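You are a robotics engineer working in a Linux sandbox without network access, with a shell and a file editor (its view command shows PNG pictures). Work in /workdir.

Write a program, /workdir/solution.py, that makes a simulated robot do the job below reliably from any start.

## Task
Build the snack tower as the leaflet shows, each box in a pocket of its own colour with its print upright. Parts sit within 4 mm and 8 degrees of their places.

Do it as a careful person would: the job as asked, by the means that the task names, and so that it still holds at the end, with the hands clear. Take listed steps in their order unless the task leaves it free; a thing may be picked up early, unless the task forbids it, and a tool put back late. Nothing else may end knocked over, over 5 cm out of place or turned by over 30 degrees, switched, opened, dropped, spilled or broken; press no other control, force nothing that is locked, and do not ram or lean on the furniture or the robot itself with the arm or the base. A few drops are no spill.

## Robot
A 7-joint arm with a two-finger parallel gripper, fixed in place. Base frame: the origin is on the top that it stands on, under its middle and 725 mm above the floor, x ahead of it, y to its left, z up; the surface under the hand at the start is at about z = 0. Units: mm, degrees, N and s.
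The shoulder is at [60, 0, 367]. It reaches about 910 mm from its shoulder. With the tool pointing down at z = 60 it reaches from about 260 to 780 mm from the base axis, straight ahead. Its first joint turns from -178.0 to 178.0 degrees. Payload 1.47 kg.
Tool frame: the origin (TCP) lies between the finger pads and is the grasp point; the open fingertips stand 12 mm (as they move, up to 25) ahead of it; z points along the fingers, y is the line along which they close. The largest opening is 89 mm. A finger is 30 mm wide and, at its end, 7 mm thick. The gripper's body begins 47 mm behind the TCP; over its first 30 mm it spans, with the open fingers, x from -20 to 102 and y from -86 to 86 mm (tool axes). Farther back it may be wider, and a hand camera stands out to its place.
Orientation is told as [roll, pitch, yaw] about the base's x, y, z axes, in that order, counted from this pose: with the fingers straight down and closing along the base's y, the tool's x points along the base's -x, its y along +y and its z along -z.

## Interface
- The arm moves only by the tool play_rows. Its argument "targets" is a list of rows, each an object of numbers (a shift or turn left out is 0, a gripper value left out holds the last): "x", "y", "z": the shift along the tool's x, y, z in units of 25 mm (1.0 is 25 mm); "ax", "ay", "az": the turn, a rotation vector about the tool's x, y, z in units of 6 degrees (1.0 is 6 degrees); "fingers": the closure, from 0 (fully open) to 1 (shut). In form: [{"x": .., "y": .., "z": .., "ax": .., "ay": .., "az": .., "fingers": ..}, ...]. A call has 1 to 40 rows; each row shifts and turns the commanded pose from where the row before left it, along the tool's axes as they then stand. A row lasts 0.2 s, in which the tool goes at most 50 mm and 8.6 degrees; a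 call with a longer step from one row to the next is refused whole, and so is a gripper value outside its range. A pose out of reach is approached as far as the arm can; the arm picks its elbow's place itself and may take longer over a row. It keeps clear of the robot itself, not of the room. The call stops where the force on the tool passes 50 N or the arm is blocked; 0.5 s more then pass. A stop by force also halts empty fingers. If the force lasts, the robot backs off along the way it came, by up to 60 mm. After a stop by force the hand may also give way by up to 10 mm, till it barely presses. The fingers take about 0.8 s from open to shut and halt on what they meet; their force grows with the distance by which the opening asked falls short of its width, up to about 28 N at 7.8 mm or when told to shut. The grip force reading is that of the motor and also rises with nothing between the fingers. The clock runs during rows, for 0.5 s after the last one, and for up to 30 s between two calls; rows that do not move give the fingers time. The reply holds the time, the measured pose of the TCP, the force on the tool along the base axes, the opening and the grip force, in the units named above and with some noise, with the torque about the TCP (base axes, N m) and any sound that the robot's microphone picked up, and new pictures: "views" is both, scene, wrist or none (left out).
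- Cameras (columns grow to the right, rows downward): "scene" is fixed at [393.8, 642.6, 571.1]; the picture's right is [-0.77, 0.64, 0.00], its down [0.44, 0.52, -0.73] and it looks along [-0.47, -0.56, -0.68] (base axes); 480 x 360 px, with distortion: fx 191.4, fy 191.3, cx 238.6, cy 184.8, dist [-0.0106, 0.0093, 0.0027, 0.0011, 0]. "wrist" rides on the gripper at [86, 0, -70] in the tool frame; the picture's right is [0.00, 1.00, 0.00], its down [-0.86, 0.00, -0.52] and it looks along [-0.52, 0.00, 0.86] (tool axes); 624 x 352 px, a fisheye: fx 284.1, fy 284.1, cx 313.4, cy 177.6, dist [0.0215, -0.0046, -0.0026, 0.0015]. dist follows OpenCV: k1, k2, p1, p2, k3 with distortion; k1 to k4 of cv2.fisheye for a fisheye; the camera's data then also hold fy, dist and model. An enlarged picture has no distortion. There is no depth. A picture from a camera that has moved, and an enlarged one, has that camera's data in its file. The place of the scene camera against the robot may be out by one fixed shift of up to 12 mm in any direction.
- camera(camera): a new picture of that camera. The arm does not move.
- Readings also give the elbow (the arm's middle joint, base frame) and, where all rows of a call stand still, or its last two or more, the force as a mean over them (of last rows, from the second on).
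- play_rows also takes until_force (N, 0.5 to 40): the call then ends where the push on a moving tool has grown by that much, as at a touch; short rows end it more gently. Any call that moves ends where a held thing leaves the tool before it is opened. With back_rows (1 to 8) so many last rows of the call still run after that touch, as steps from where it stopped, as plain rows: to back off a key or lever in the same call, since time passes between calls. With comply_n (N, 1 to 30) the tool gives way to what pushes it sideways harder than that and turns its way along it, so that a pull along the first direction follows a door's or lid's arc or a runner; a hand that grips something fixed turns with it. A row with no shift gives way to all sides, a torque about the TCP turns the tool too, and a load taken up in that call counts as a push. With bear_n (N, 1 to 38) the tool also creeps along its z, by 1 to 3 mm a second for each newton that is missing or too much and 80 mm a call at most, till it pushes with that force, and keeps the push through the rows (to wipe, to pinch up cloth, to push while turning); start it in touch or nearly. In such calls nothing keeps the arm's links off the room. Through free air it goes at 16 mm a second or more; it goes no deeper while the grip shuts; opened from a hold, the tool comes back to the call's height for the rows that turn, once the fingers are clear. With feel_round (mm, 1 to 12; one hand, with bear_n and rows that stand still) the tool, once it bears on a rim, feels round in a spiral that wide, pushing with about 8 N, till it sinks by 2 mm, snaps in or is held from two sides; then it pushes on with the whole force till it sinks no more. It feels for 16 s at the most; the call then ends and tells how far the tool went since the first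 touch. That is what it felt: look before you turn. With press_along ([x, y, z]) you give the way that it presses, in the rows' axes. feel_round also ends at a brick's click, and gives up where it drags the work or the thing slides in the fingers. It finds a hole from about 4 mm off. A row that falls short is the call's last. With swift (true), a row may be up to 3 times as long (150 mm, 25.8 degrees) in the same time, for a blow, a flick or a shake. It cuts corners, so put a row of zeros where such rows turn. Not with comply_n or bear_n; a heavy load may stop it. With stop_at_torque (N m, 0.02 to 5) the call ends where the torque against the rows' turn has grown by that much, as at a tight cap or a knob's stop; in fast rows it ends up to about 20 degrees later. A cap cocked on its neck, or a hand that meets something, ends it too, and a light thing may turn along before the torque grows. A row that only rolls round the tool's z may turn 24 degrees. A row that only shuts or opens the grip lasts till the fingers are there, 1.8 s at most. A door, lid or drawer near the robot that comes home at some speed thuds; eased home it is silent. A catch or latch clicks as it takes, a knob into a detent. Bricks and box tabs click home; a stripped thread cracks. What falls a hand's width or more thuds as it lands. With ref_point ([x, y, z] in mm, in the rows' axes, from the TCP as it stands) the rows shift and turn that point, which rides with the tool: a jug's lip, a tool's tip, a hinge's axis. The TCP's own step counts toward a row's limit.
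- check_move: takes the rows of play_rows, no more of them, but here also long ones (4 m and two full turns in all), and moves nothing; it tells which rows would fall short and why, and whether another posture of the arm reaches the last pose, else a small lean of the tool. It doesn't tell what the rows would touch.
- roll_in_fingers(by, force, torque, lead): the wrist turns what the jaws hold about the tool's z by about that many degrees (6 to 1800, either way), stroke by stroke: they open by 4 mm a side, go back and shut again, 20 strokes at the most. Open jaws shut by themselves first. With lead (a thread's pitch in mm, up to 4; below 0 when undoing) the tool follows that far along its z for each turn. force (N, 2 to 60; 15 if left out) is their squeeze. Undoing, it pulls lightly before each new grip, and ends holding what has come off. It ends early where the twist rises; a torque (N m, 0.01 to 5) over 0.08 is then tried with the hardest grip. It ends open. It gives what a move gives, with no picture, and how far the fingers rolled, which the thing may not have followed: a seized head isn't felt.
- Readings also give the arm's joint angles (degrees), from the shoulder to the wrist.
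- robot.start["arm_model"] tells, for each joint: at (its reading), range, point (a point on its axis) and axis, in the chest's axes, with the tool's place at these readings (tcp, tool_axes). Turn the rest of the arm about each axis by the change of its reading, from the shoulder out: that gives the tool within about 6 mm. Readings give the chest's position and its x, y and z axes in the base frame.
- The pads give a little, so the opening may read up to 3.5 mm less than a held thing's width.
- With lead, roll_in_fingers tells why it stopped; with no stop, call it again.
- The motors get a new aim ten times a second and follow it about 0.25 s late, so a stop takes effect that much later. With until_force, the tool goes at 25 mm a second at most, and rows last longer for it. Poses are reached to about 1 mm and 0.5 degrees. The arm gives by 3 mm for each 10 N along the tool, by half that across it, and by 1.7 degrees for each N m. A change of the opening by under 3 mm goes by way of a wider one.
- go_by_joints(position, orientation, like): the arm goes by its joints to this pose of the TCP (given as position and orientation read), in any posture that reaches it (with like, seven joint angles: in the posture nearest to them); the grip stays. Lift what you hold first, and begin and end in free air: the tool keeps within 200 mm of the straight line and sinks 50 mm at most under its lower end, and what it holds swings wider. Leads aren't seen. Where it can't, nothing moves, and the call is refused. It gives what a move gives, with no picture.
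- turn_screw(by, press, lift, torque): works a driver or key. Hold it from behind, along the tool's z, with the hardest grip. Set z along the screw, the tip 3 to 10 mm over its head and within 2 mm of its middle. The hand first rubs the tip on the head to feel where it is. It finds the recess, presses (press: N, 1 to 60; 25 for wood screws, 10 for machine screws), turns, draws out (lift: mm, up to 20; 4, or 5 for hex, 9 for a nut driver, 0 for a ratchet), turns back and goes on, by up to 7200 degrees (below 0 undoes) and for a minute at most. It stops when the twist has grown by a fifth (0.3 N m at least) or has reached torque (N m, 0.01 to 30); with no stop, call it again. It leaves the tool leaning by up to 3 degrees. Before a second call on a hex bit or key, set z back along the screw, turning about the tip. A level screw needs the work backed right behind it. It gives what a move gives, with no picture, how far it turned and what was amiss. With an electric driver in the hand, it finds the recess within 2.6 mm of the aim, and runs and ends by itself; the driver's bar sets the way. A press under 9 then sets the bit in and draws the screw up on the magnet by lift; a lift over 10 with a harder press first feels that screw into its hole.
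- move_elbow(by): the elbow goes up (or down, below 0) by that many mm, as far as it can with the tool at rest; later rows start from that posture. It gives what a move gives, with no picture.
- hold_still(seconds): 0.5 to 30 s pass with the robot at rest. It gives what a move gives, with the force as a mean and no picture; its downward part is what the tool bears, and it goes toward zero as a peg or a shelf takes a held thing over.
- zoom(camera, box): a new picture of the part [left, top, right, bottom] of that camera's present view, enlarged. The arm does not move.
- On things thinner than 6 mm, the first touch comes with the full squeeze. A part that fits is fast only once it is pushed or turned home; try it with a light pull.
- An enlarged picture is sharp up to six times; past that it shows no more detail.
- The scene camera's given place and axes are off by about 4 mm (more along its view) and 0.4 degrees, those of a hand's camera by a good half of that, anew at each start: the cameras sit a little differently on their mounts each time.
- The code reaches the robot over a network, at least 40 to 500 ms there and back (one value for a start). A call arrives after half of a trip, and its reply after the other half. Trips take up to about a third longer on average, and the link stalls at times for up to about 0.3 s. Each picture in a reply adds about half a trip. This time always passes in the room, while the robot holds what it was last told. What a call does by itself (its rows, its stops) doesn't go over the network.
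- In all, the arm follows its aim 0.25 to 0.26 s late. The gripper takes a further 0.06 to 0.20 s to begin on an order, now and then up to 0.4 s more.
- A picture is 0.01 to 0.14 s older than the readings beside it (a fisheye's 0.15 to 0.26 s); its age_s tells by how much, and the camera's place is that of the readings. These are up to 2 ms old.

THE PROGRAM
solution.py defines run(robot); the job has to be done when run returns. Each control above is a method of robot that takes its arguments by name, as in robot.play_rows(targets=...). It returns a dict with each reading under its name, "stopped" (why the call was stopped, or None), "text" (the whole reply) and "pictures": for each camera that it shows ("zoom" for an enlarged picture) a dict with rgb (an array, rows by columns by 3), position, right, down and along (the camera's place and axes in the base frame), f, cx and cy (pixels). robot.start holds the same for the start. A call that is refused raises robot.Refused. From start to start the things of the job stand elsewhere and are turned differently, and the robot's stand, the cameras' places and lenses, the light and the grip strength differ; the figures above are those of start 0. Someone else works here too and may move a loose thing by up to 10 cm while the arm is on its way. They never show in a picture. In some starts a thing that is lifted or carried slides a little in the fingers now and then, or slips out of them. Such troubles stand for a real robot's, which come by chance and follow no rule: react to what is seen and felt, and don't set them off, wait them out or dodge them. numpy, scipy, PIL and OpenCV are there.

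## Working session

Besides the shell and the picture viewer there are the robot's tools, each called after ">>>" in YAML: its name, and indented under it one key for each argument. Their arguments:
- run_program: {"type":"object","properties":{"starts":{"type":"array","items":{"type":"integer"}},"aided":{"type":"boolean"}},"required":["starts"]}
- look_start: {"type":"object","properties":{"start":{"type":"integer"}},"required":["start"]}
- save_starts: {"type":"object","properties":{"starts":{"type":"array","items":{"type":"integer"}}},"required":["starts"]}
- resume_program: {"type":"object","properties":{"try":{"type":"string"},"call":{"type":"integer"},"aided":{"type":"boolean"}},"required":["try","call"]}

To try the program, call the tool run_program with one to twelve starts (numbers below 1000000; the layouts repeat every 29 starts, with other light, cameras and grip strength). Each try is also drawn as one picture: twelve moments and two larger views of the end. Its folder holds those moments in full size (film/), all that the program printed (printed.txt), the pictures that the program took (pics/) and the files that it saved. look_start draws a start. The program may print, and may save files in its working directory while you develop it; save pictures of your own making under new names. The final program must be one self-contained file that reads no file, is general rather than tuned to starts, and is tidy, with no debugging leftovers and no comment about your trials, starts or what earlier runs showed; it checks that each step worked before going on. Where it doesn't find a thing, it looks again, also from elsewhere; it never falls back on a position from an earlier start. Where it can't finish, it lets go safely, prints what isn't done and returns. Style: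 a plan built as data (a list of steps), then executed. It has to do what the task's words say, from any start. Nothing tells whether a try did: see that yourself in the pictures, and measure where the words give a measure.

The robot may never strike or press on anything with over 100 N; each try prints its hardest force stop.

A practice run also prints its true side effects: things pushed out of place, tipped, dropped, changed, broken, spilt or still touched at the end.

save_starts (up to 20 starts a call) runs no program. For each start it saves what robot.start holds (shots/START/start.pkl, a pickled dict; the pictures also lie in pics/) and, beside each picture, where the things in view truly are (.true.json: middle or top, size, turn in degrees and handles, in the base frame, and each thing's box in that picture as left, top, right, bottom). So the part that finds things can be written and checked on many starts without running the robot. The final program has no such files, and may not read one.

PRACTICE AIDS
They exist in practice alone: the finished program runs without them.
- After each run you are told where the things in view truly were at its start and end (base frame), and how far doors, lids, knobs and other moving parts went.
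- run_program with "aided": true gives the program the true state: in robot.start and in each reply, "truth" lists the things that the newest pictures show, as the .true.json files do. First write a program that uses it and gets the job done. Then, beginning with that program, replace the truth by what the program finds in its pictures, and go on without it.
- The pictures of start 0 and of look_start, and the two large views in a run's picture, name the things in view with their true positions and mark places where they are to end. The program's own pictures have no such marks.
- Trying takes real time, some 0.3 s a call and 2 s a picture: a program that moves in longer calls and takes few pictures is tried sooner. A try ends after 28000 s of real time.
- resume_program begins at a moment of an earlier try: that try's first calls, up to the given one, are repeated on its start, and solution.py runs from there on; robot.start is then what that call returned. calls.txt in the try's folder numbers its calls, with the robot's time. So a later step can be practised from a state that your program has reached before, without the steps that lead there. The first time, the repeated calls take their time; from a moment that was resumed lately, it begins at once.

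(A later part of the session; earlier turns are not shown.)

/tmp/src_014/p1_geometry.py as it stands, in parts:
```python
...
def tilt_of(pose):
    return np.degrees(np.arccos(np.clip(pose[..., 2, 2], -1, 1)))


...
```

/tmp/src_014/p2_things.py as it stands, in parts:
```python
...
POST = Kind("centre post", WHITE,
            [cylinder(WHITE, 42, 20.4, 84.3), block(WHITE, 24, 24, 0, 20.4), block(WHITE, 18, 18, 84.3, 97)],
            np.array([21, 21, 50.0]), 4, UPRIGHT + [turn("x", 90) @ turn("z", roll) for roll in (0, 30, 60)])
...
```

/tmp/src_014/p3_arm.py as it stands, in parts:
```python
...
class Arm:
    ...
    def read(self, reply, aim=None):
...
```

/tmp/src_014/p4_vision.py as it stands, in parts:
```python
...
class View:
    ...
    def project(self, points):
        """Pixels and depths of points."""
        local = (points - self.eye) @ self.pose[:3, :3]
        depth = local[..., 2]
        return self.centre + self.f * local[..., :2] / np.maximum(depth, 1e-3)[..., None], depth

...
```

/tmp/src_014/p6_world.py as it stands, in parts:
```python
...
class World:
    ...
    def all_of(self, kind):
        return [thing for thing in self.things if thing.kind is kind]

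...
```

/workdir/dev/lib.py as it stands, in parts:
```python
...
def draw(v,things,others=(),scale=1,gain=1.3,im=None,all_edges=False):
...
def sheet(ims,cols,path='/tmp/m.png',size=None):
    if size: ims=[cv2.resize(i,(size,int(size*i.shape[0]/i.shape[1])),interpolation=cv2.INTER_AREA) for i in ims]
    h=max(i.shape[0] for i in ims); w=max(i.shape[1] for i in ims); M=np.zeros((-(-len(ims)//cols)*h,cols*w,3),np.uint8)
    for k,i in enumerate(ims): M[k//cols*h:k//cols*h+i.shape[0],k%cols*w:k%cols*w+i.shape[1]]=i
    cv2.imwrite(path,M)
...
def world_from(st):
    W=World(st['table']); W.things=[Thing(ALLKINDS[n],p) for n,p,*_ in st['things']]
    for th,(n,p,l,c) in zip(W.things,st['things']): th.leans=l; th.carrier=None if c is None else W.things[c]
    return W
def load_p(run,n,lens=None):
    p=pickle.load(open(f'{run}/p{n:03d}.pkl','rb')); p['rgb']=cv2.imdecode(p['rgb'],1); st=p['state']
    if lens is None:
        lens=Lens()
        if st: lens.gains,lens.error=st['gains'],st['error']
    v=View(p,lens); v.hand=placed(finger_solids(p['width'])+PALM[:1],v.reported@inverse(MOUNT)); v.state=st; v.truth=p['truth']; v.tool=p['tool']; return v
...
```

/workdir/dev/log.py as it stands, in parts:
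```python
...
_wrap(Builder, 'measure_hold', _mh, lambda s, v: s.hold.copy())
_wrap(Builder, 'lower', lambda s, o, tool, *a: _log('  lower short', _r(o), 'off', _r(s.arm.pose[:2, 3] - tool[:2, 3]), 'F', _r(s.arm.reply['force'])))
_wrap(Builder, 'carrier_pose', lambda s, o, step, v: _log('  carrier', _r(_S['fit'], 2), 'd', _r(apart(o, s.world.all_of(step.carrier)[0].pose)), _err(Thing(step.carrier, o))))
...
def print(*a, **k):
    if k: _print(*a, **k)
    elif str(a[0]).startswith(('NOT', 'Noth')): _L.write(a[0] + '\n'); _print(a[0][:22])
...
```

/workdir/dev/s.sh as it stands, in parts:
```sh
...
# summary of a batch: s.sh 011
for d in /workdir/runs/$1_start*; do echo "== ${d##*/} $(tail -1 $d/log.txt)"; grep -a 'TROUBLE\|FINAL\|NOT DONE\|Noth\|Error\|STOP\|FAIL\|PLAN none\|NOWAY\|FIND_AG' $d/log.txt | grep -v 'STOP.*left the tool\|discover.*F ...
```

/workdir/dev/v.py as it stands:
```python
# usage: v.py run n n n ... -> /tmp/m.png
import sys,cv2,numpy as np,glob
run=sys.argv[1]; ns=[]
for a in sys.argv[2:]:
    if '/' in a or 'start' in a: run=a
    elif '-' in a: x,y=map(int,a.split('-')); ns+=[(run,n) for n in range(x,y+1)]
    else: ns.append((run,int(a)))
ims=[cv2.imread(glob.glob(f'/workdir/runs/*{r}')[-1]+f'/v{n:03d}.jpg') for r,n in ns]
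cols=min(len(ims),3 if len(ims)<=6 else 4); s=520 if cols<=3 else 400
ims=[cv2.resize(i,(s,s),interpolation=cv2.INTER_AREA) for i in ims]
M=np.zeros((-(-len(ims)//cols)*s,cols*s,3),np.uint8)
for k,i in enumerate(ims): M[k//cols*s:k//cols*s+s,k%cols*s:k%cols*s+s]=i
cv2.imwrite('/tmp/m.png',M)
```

```bash
cd /workdir && cat > dev/ins.py <<'E'
import sys,glob,re
# insertion statistics: ins.py batch kind
for d in sorted(glob.glob(f'/workdir/runs/{sys.argv[1]}_start*')):
    cur=None; out=[]
    for l in open(d+'/log.txt',errors='ignore'):
        if 'PLAN' in l:
            if cur and cur['s'] and (len(cur['s'])>int(sys.argv[3])): out.append(cur)
            cur=dict(k=l.split('PLAN ')[1][:3],s=[],h='',c='',lean=re.findall(r'lean (\S+)',l)) if l.split('PLAN ')[1][:3] in sys.argv[2] else None
        elif cur and 'hold' in l and not cur['s']: cur['h']=l.split('hold')[1].split(' d ')[0]+' '+l.split('ERR')[-1].strip()
        elif cur and 'carrier' in l and not cur['s']: cur['c']=re.sub(r'tilt\S+','',l.split('ERR')[-1].strip())
        elif cur and 'lower short' in l: cur['s'].append(float(l.split('short')[1].split()[0]))
    for c in out: print(d.split('start')[1],c['k'],*c['lean'],c['h'],'|',c['c'],c['s'][:9])
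E
python3 dev/ins.py 014 cen 0; python3 dev/ins.py 014 redblugreuppflo 1 | cut -c1-170
```

```text
11 cen 30/30  [0.42, 84.0] [0.6, 0.2, -0.6] tilt0.1/1 yaw-0.6 | [0.7, 0.4, -0.0]  yaw-0.4 [-0.4]
14 cen 15/15  [0.47, 94.0] [0.8, 0.3, -0.6] tilt1.0/0 yaw-0.3 | [0.4, 0.9, 0.1]  yaw0.0 [-0.4]
21 cen 30/0  [0.82, 69.0] [0.1, 0.2, -1.2] tilt89.7/92 yaw-0.7 |  [0.3]
21 cen 45/45  [0.75, 63.0] [-0.2, -0.9, -0.8] tilt0.4/1 yaw6.3 | [-0.2, -1.0, -0.0]  yaw0.2 [12.9, 14.1, 13.5, 14.4, 14.3, 13.3, 12.7, 12.8, 14.8]
21 cen 0/0  [0.48, 85.0] [-0.4, 2.2, 2.8] tilt1.5/1 yaw-0.6 | [-0.1, -0.0, 0.1]  yaw-0.5 [15.4, 3.6, 3.6]
22 cen 0/0  [0.76, 70.0] [-0.5, -1.0, 0.4] tilt0.5/0 yaw0.6 | [-0.5, -1.0, 0.1]  yaw-0.1 [0.4]
26 cen 15/15  [0.76, 66.0] [1.2, -1.2, 0.4] tilt0.5/0 yaw1.2 | [0.3, -0.9, 0.0]  yaw-0.4 [-0.2]
27 cen 15/15  [0.78, 73.0] [0.1, -2.7, 2.4] tilt0.9/0 yaw2.5 | [-0.2, -0.8, 0.0]  yaw0.3 [3.0, 3.0]
28 cen 15/15  [0.81, 80.0] [-0.1, 0.6, -0.8] tilt0.4/0 yaw1.1 | [0.1, 0.8, 0.0]  yaw0.3 [11.3, -0.4]
7 cen 15/15  [0.77, 70.0] [0.2, 0.1, 0.5] tilt0.8/0 yaw-0.2 | [0.3, 0.1, -0.0]  yaw-0.1 [-0.4]
9 cen 17/75  [0.83, 60.0] [-1.0, -0.8, 0.3] tilt0.8/1 yaw-6.1 | [-0.7, -0.8, 0.1]  yaw0.3 [13.7, 13.5, 16.6, 17.3, 16.4, 15.2, 13.5, 14.4, 15.7]
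9 cen 0/0  [0.46, 81.0] [0.6, -0.9, -0.4] tilt0.4/0 yaw-0.5 | [0.0, -1.2, 0.1]  yaw0.2 [-0.7]
11 red 0/0  [0.98, 49.0] [0.4, -0.0, -0.5] tilt0.3/1 yaw0.1 | [0.7, -0.7, 0.0]  yaw-0.3 [19.3, 19.0, -0.4]
14 red 30/30  [1.0, 20.0] [-0.0, 1.0, -0.1] tilt0.4/1 yaw-0.1 | [0.7, 1.7, 0.1]  yaw-0.1 [21.7, 0.2]
14 red 0/0  [0.99, 47.0] [0.0, 0.3, -0.4] tilt0.5/1 yaw1.0 | [0.6, 1.0, 0.1]  yaw0.1 [19.9, 0.7]
14 blu 15/15  [0.99, 36.0] [-0.0, 0.2, -0.2] tilt0.9/1 yaw1.0 | [0.0, 1.2, 0.2]  yaw0.3 [7.2, -0.2]
21 red 0/0  [0.92, 49.0] [-0.4, 1.9, 4.1] tilt1.2/2 yaw0.4 | [-0.7, -0.4, 0.1]  yaw-0.3 [26.1, 4.8, 4.7, 3.6, 3.7]
21 red 0/0  [0.97, 51.0] [-1.0, 0.6, 0.7] tilt0.2/0 yaw0.2 | [-1.2, 0.3, 0.1]  yaw0.0 [21.3, 1.0]
22 red 0/0  [0.94, 48.0] [0.9, -0.4, 0.3] tilt0.3/0 yaw0.7 | [-0.2, 0.5, 0.1]  yaw-0.1 [20.1, 0.3]
26 red 0/0  [0.95, 50.0] [-0.7, 0.0, 0.6] tilt0.2/0 yaw-0.1 | [-0.5, -0.3, 0.0]  yaw-0.3 [20.9, 19.8, 22.0, 21.5, 20.0, 0.4]
26 red 0/0  [0.95, 53.0] [0.6, 0.3, 0.4] tilt0.8/1 yaw-1.7 | [0.2, -0.3, 0.1]  yaw0.7 [20.5, 19.2, 19.6, 0.1]
26 red 35/45  [1.0, 22.0] [-0.3, -1.3, 1.3] tilt0.5/1 yaw0.1 | [-0.3, -1.1, 0.1]  yaw0.1 [1.6, 1.6]
26 blu 15/15  [1.0, 34.0] [0.4, -0.7, -0.3] tilt0.4/0 yaw1.5 | [-0.3, -1.3, 0.2]  yaw-0.1 [20.8, 22.0, 20.4, 5.6, -0.3]
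26 blu 15/15  [0.99, 33.0] [0.6, -0.9, -1.1] tilt0.7/0 yaw-0.5 | [0.6, -0.9, 0.2]  yaw0.1 [18.8, -1.1]
28 red 15/15  [0.92, 37.0] [1.4, -0.0, 2.1] tilt0.1/0 yaw2.2 | [-0.9, 0.9, 0.1]  yaw0.1 [23.5, 1.9, 1.9]
28 red 30/30  [0.99, 38.0] [-0.2, 1.5, 0.3] tilt0.3/0 yaw1.6 | [-0.6, 0.7, 0.1]  yaw0.1 [17.2, 0.1]
28 blu 15/15  [1.0, 34.0] [-1.2, 0.3, 0.1] tilt0.4/0 yaw1.9 | [-1.6, -0.0, 0.2]  yaw-0.3 [10.2, -0.6]
28 blu 15/15  [0.97, 45.0] [0.2, 1.7, 0.8] tilt0.2/1 yaw2.1 | [-0.3, 0.4, 0.3]  yaw0.7 [19.7, 20.7, 20.7, 20.7, 21.8, 22.3, 0.5]
28 blu 15/15  [0.99, 37.0] [-0.9, -0.1, 0.4] tilt0.7/1 yaw-0.4 | [-1.1, -0.0, 0.3]  yaw0.4 [15.4, 0.4]
28 gre 15/15  [0.8, 44.0] [-0.2, -0.3, -0.4] tilt1.3/1 yaw2.3 | [-0.7, 0.7, 0.2]  yaw0.5 [13.1, -1.5]
5 red 0/0  [0.94, 51.0] [-0.2, 0.4, 0.9] tilt0.6/0 yaw0.4 | [-0.8, 0.3, 0.2]  yaw0.4 [21.0, 0.8]
5 gre 45/45  [1.0, 23.0] [-0.5, 0.1, -0.6] tilt0.6/1 yaw0.3 | [-0.5, -0.1, 0.2]  yaw0.3 [13.1, -0.8]
7 red 0/0  [0.91, 51.0] [-0.4, 0.6, 0.3] tilt0.2/1 yaw0.4 | [-0.7, -0.0, 0.1]  yaw-0.1 [20.5, 20.8, 22.1, 21.9, 0.5]
7 blu 0/0  [1.0, 50.0] [-0.0, 0.1, 0.1] tilt1.3/1 yaw-0.5 | [0.2, 0.1, 0.2]  yaw-0.0 [6.2, -0.0]
7 blu 0/0  [1.0, 46.0] [-0.3, 0.7, -0.2] tilt0.6/1 yaw0.5 | [0.6, 0.4, 0.2]  yaw-0.5 [20.7, 0.6]
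9 blu 0/0  [1.0, 47.0] [0.2, -0.3, -0.8] tilt1.1/1 yaw0.9 | [0.0, -0.5, 0.1]  yaw0.3 [18.6, 20.2, -0.7]
9 gre 15/75  [1.0, 44.0] [1.0, -1.3, 0.7] tilt1.1/1 yaw0.1 | [-1.8, -0.7, 0.1]  yaw-0.2 [14.3, 14.4, 14.3, 14.1, 14.1, 13.9, 14.3, 14.3, 14.2]
```

```bash
cd /workdir && python3 dev/v.py 014_start23 16 17 19 20 21 22
```

```text
(no output)
```

View /tmp/m.png

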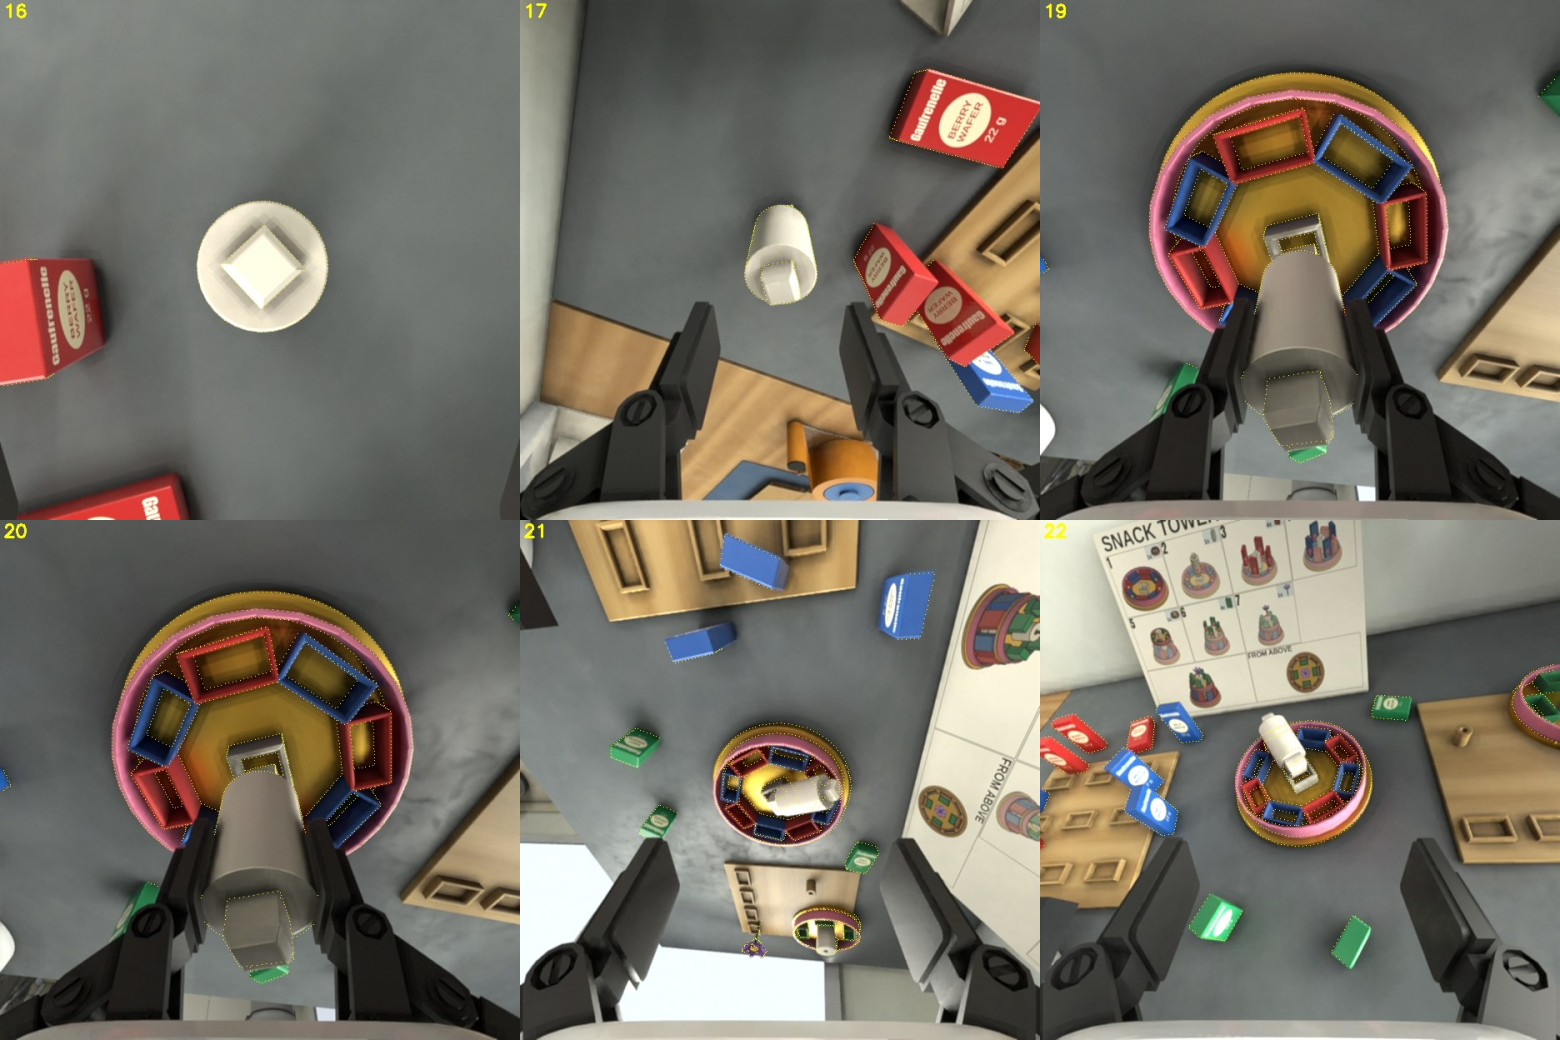

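```bash
cd /workdir && grep -a 'discover centre\|lens' runs/014_start24/log.txt | head -8 | cut -c1-150; grep -a 'centre' runs/014_start11/log.txt | head -16 | cut -c1-150; python3 dev/v.py 014_start24 6 7 8 13 14 15
```

```text
[95s v15] lens [1.08, 0.55, 1.83] [0.16, 0.03, -0.05] [0.97, 1.0, 1.03] [0.75, 1112.0] table [456.0, -25.6] 46.0
[95s v15] discover centre post FAIL centre[569.0, -598.0, 21.0]t90 [0.02, 13777.67, 0.98] 7.6s
[149s v22] discover centre post FAIL centre[566.0, -600.0, 21.0]t90 [0.02, 7257.47, 0.97] 5.0s
[149s v22] discover centre post FAIL centre[605.0, -586.0, 21.0]t90 [0.08, 7507.85, 1.0] 11.2s
[192s v29] discover centre post FAIL centre[582.0, -584.0, 21.0]t90 [0.01, 10791.2, 0.88] 8.5s
[192s v29] discover centre post FAIL centre[582.0, -579.0, 21.0]t90 [0.0, 11977.06, 0.92] 16.6s
[247s v36] discover centre post FAIL centre[611.0, -500.0, 21.0]t90 [0.05, 23664.38, 0.83] 9.3s
[247s v36] discover centre post FAIL centre[611.0, -500.0, 21.0]t90 [0.05, 23664.38, 0.83] 17.8s
[83s v15] discover centre post FAIL centre[496.0, 57.0, 56.0]t10L [0.0, -2195.01, -0.26] 8.6s
[136s v22] discover centre post centre[-185.0, 194.0, 51.0]t25L [0.38, 2248.44, 0.44] 3.6s
[180s v23]   track centre[-183.0, 201.0, 59.0]t162L False [0.47, 101.0] moved [0.0, 0.0]  ERR[-1.9, -7.4, 9.2] tilt162.1/0 yaw-33.0
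[180s v23] forget centre[-183.0, 201.0, 59.0]t162L
[180s v23] TROUBLE the centre post isn't where it was
[202s v26] discover centre post FAIL centre[-181.0, 208.0, 50.0]t0L [0.73, 535.58, 0.08] 2.8s
[202s v26] discover centre post FAIL centre[-183.0, 220.0, 50.0]t0 [0.24, -776.83, -0.12] 5.8s
[233s v33] discover centre post centre[-185.0, 197.0, 61.0]t25L [0.36, 2030.68, 0.4] 3.2s
[259s v34]   track centre[-183.0, 200.0, 60.0]t161L False [0.45, 102.0] moved [0.0, 0.0]  ERR[-2.2, -7.6, 9.7] tilt161.3/0 yaw-37.3
[259s v34] forget centre[-183.0, 200.0, 60.0]t161L
[259s v34] TROUBLE the centre post isn't where it was
[282s v37] discover centre post FAIL centre[-180.0, 208.0, 50.0]t0 [0.75, 628.02, 0.09] 2.9s
[282s v37] discover centre post FAIL centre[-183.0, 221.0, 50.0]t0 [0.22, -782.51, -0.12] 5.1s
[312s v44] discover centre post centre[-183.0, 192.0, 52.0]t30L [0.43, 1951.82, 0.4] 3.5s
[336s v45]   track centre[-182.0, 193.0, 57.0]t146L False [0.37, 103.0] moved [0.0, 0.0]  ERR[-1.2, -14.5, 7.1] tilt145.7/0 yaw6.1
[336s v45] forget centre[-182.0, 193.0, 57.0]t146L
```

View /tmp/m.png

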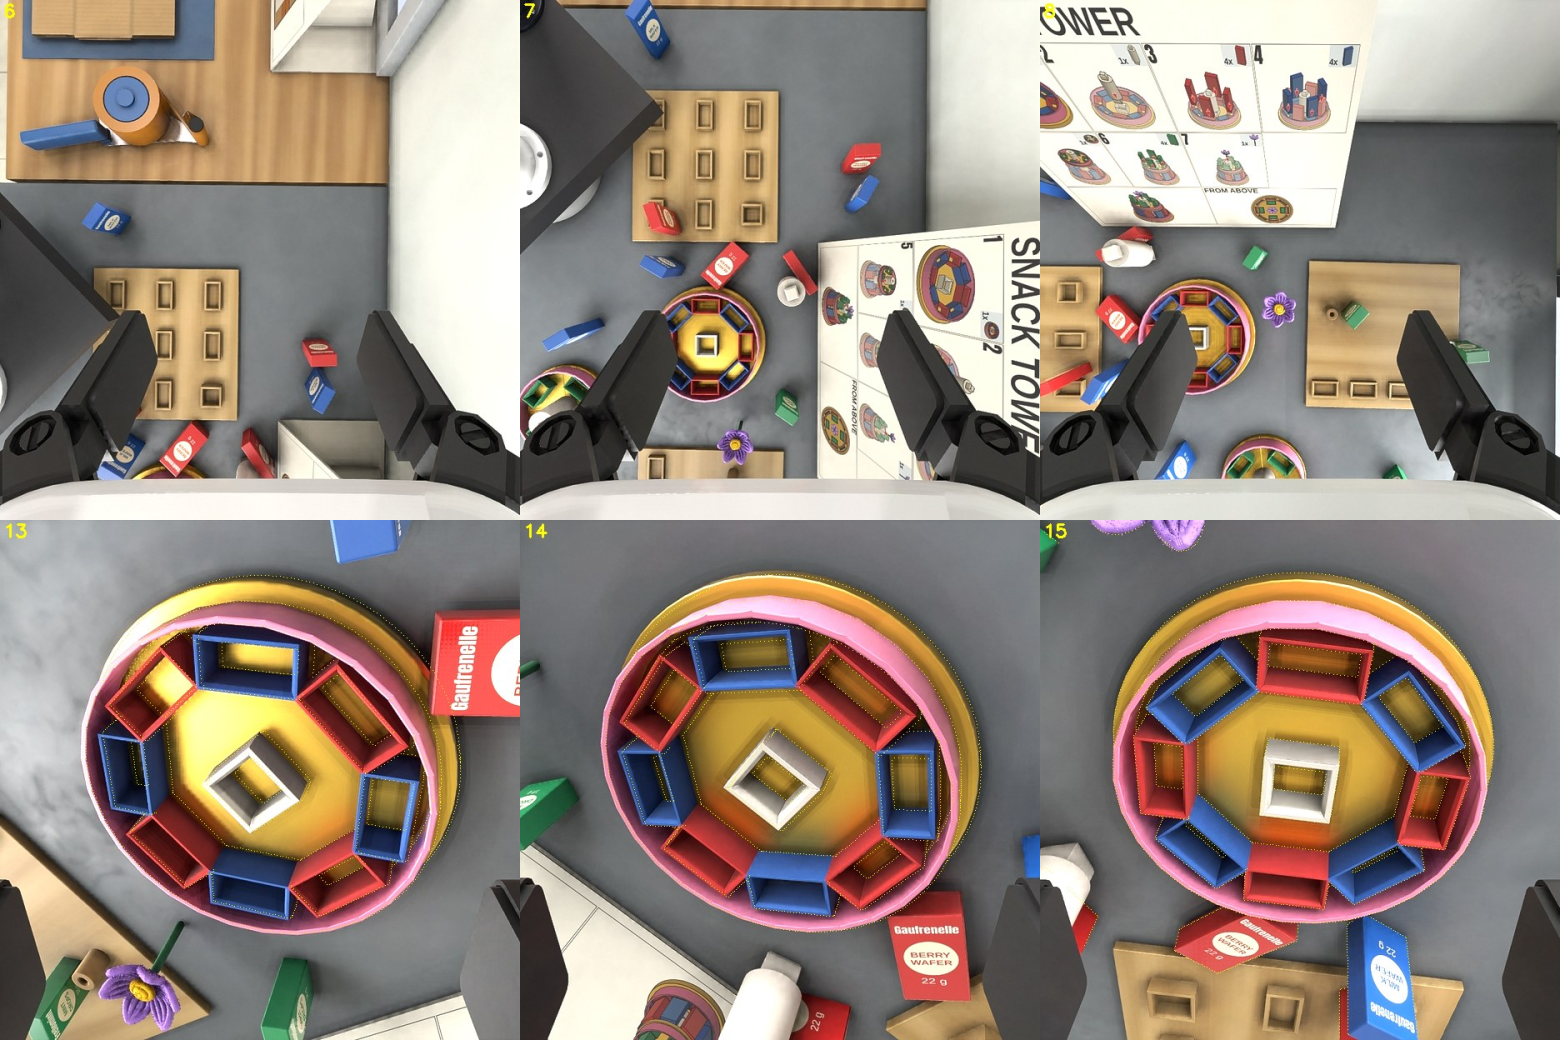

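```bash
cd /workdir && L(){ grep -a -v 'REFUSED\|  print' runs/014_start$1/log.txt | grep -a -B$3 -A${4:-0} -m1 "$2" | cut -c1-165; echo; }; L 21 'arm fell short' 5; L 28 "wasn't gripped" 5 6; L 9 "tower isn't" 4 2;  L 11 "wasn't gripped" 5; OMP_NUM_THREADS=1 python3 dev/why.py 014_start27:38 472 55
```

```text
[740s v62]   track red wa[322.0, -377.0, 52.0]t1 True [1.0, 26.0] moved [0.2, 0.7]  ERR[-0.8, -0.9, 0.1] tilt0.7/0 yaw0.5
[744s v63]   track red wa[249.0, -189.0, 16.0]t82L True [1.0, 70.0] moved [2.9, 2.3]  ERR[-0.5, -0.3, 0.6] tilt81.5/81 yaw-0.4
[748s v64]   track red wa[250.0, -189.0, 15.0]t82L True [1.0, 72.0] moved [0.4, 1.6]  ERR[-0.5, -0.2, 0.1] tilt81.5/81 yaw-0.6
[748s v64] PLAN red wa[250.0, -189.0, 15.0]t82L cost 17.3 w40 lean 9/0 to [-39.0, -438.0, 9.0] t90 3.3s
[764s v65]   track red wa[249.0, -189.0, 15.0]t82L True [0.99, 70.0] moved [0.7, 0.5]  ERR[-0.8, 0.2, 0.2] tilt81.6/81 yaw-0.2
[789s v65] TROUBLE the arm fell short

[916s v109] PLAN flower[277.0, -114.0, 43.0]t0 cost 0.4 w52 lean 15/15 to [311.0, 97.0, 132.0] t0 0.3s
[920s v109]   JOINTS [-31.0, -5.0, 7.0, 158.0, -4.0, 42.0, -9.0] like [-25.0, -5.0, 0.0, 158.0, -5.0, 42.0, -8.0]
[924s v110]   track flower[278.0, -114.0, 43.0]t0 True [0.93, 143.0] moved [0.7, 0.3]  ERR[-0.1, 0.2, -0.1] tilt0.0/0 yaw-0.2
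[927s v110]   SOUND heard: thud, thud
[936s v110] forget flower[278.0, -114.0, 43.0]t0
[936s v110] TROUBLE the flower topper wasn't gripped well
[948s v113]   track tower [312.0, 95.0, 19.0]t0 True [0.8, 1170.0] moved [0.8, 0.6]  ERR[-0.5, 0.2, 0.3] tilt0.4/0 yaw-0.4
[948s v113] discover flower topper flower[202.0, -56.0, 15.0]t70 [0.69, 4368.59, 0.79] 1.3s
[955s v114]   track flower[202.0, -56.0, 15.0]t70 True [0.81, 161.0] moved [0.0, 0.0]  ERR[-2.0, 0.4, 0.7] tilt70.0/70 yaw29.6
[958s v115]   track flower[203.0, -56.0, 15.0]t70 True [0.76, 133.0] moved [0.3, 0.2]  ERR[-1.4, 0.4, 0.7] tilt70.0/70 yaw29.3
[958s v115] PLAN flower[203.0, -56.0, 15.0]t70 cost 17.3 w58 lean 35/35 to [-25.0, 471.0, 3.0] t70 0.5s
[964s v116]   track flower[205.0, -57.0, 15.0]t70 True [0.89, 143.0] moved [3.1, 0.3]  ERR[1.3, -0.9, 0.7] tilt70.0/70 yaw29.6

[225s v21]   lower short 9.8 off [-1.0, -0.7] F [-0.3, 0.2, 0.4]
[226s v21]   lower short 9.4 off [-1.1, -0.8] F [0.0, 0.2, 0.1]
[228s v22]   hold [0.99, 64.0] d [-6.5, -0.1, -8.8] [-0.5, 17.1, 0.5] w 41.5  ERR[-0.2, 0.4, -1.0] tilt17.0/16 yaw-1.1
[228s v22]   track tower [358.0, -272.0, 19.0]t0 False [0.32, 96.0] moved [0.0, 0.0]  ERR[-0.2, -1.2, -17.9] tilt0.1/2 yaw-0.6
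[228s v22] TROUBLE the tower isn't as it was
[235s v23]   hold [0.91, 69.0] d [0.4, 0.6, 1.1] [0.2, 1.0, -0.6] w 41.5  ERR[0.2, 0.4, -1.7] tilt1.3/1 yaw-0.4
[239s v24]   hold [0.94, 70.0] d [-0.0, -0.0, 0.4] [-0.0, 0.0, -0.4] w 41.5  ERR[0.2, -0.0, -1.2] tilt0.4/2 yaw-0.7

[677s v76]   track red wa[185.0, 244.0, 9.0]t90 True [1.0, 84.0] moved [0.2, 0.0]  ERR[0.9, -0.4, -0.0] tilt90.0/90 yaw-0.2
[681s v77]   track red wa[186.0, 244.0, 9.0]t90 True [1.0, 76.0] moved [0.4, 0.1]  ERR[1.6, -0.2, -0.0] tilt90.0/90 yaw-0.3
[681s v77] PLAN red wa[186.0, 244.0, 9.0]t90 cost 10.6 w40 lean 45/45 to [270.0, 366.0, 12.0] t0 2.6s
[698s v78]   track red wa[185.0, 243.0, 9.0]t90 True [1.0, 42.0] moved [0.9, 0.1]  ERR[0.9, -0.5, -0.0] tilt90.0/90 yaw-0.2
[710s v78] forget red wa[185.0, 243.0, 9.0]t90
[710s v78] TROUBLE the red wafer box wasn't gripped well

red wafer box [471.87  55.3    9.  ] 89.99630211542008 93.74381986188523
None w 18.0 32.0 n 866 hand 0 -60.3
None w 40.0 54.0 n 434 hand 0 0.7
None w 80.0 88.7 n 282 hand 0 -7.1
1 w 40.0 70.0 n 416 hand 2 3.2 ik 2 link 2 gap 3.2 ways 0
None 1.7449164390563965
```

```bash
cd /workdir && python3 dev/v.py 014_start28 109 110 111 014_start11 23 77 78 014_start27 38 014_start9 16 17 18 19 22
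```

```text
(no output)
```

View /tmp/m.png

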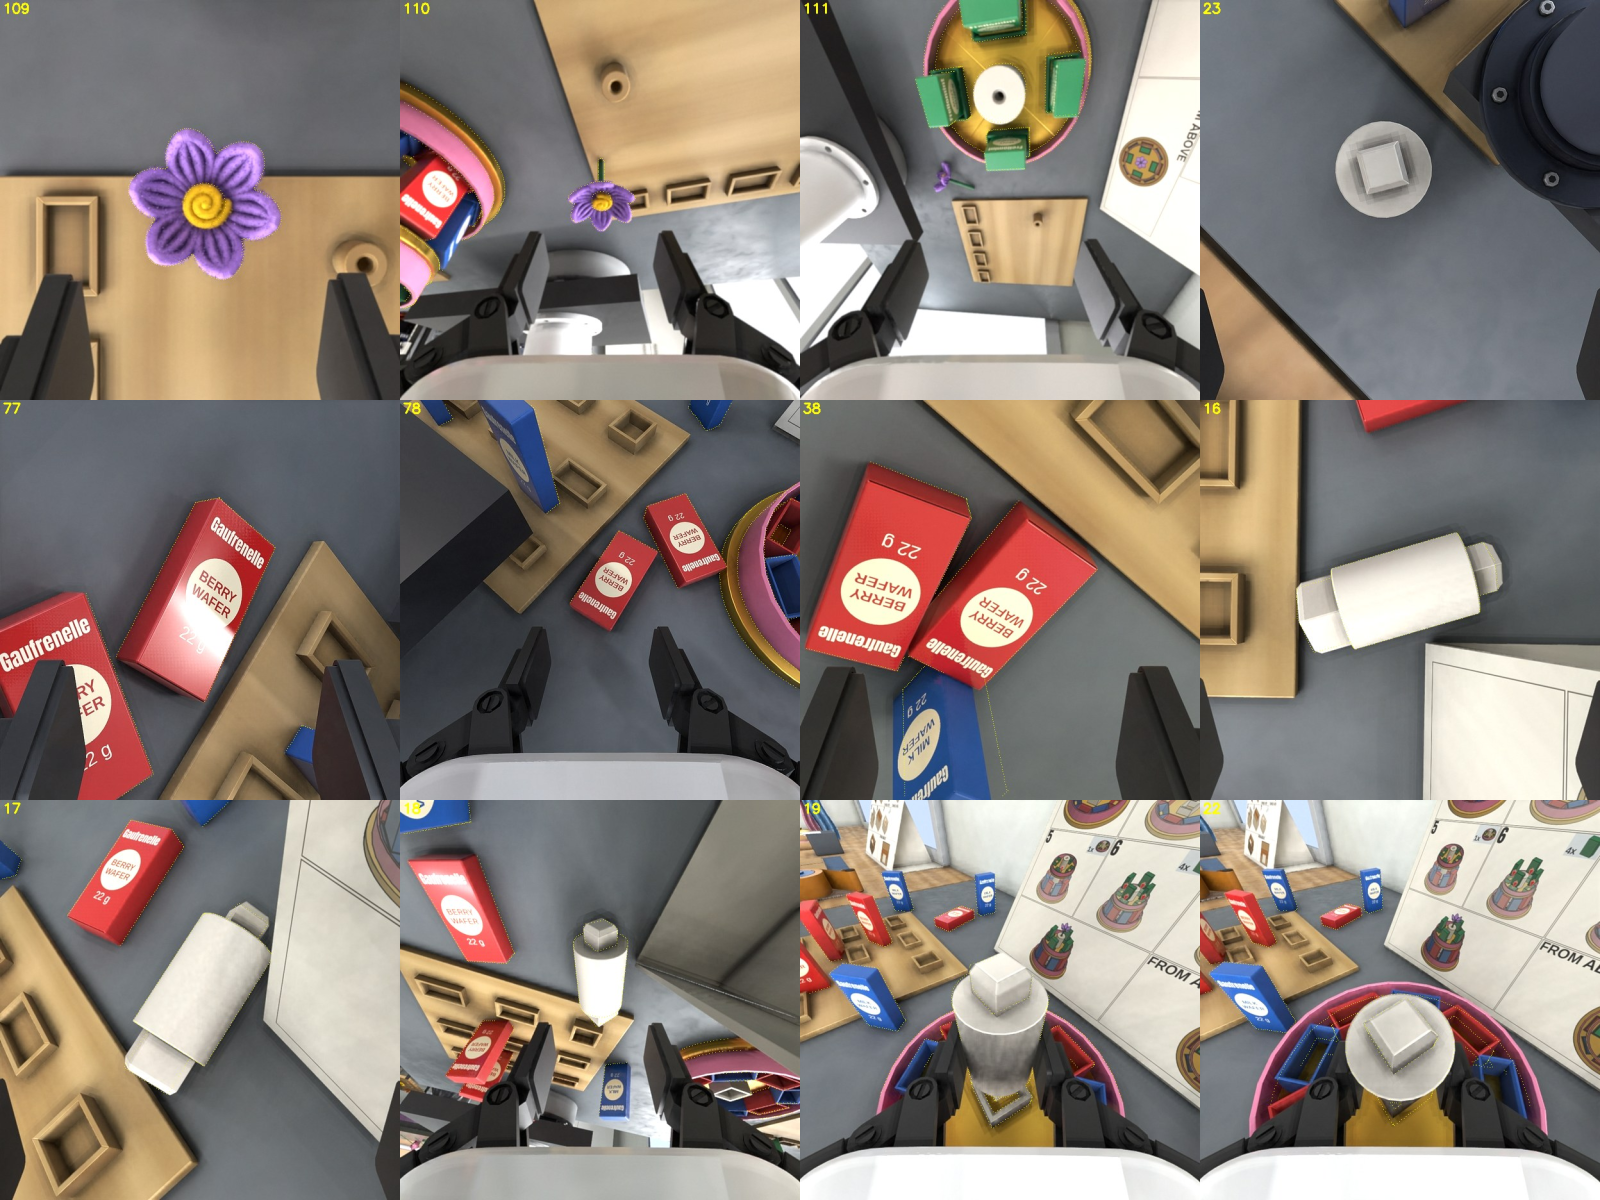

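```bash
cd /workdir && cat > dev/post.py <<'E'
exec(open('/workdir/dev/lib.py').read())
ims=[]
for run,n in (('014_start9',16),('014_start9',17),('014_start23',16),('014_start21',16),('014_start21',17),('014_start9',19)):
    run='runs/'+run; v=load_p(run,n); W=world_from(load_p(run,n+1).state); th=W.all_of(POST)[0]
    T=[t for t in v.truth if t['name']=='centre post'][0]; print(T, th.middle, tilt_of(th.pose))
    px,d=v.project(th.middle); r=int(62*v.f/d); im=draw(v,[th],scale=3,gain=1.0)
    x,y=(px*3).astype(int); r*=3; im=cv2.copyMakeBorder(im,r,r,r,r,0)[y:y+2*r,x:x+2*r]; ims.append(cv2.resize(im,(520,520),interpolation=cv2.INTER_AREA))
sheet(ims,3)
E
OMP_NUM_THREADS=1 python3 dev/post.py
```

```text
{'name': 'centre post', 'centre': [483.0, -33.0, 21.0], 'size': [42.0, 42.0, 100.0], 'yaw': 107.0, 'tilt': 90, 'foot_top_z': [-9.0, 51.0]} [482.47 -33.52  21.03] 89.99360881743806
{'name': 'centre post', 'centre': [483.0, -33.0, 21.0], 'size': [42.0, 42.0, 100.0], 'yaw': 107.0, 'tilt': 90, 'foot_top_z': [-9.0, 51.0]} [482.98 -33.95  21.  ] 89.9970092801644
{'name': 'centre post', 'centre': [530.0, 95.0, 50.0], 'size': [42.0, 42.0, 100.0], 'yaw': -136.0, 'tilt': 0, 'foot_top_z': [0.0, 100.0]} [530.37  95.72  50.  ] 0.024192836206760045
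{'name': 'centre post', 'centre': [483.0, -218.0, 21.0], 'size': [42.0, 42.0, 100.0], 'yaw': -2.0, 'tilt': 90, 'foot_top_z': [-6.0, 49.0]} [ 482.77 -217.85   21.03] 89.99751435255178
{'name': 'centre post', 'centre': [483.0, -218.0, 21.0], 'size': [42.0, 42.0, 100.0], 'yaw': -2.0, 'tilt': 90, 'foot_top_z': [-6.0, 49.0]} [ 483.   -218.13   21.03] 89.98988560864672
{'name': 'centre post', 'centre': [359.0, -272.0, 101.0], 'size': [42.0, 42.0, 100.0], 'yaw': 93.0, 'tilt': 0, 'foot_top_z': [51.0, 151.0]} [ 357.38 -272.92  101.88] 0.9965444558869446
```

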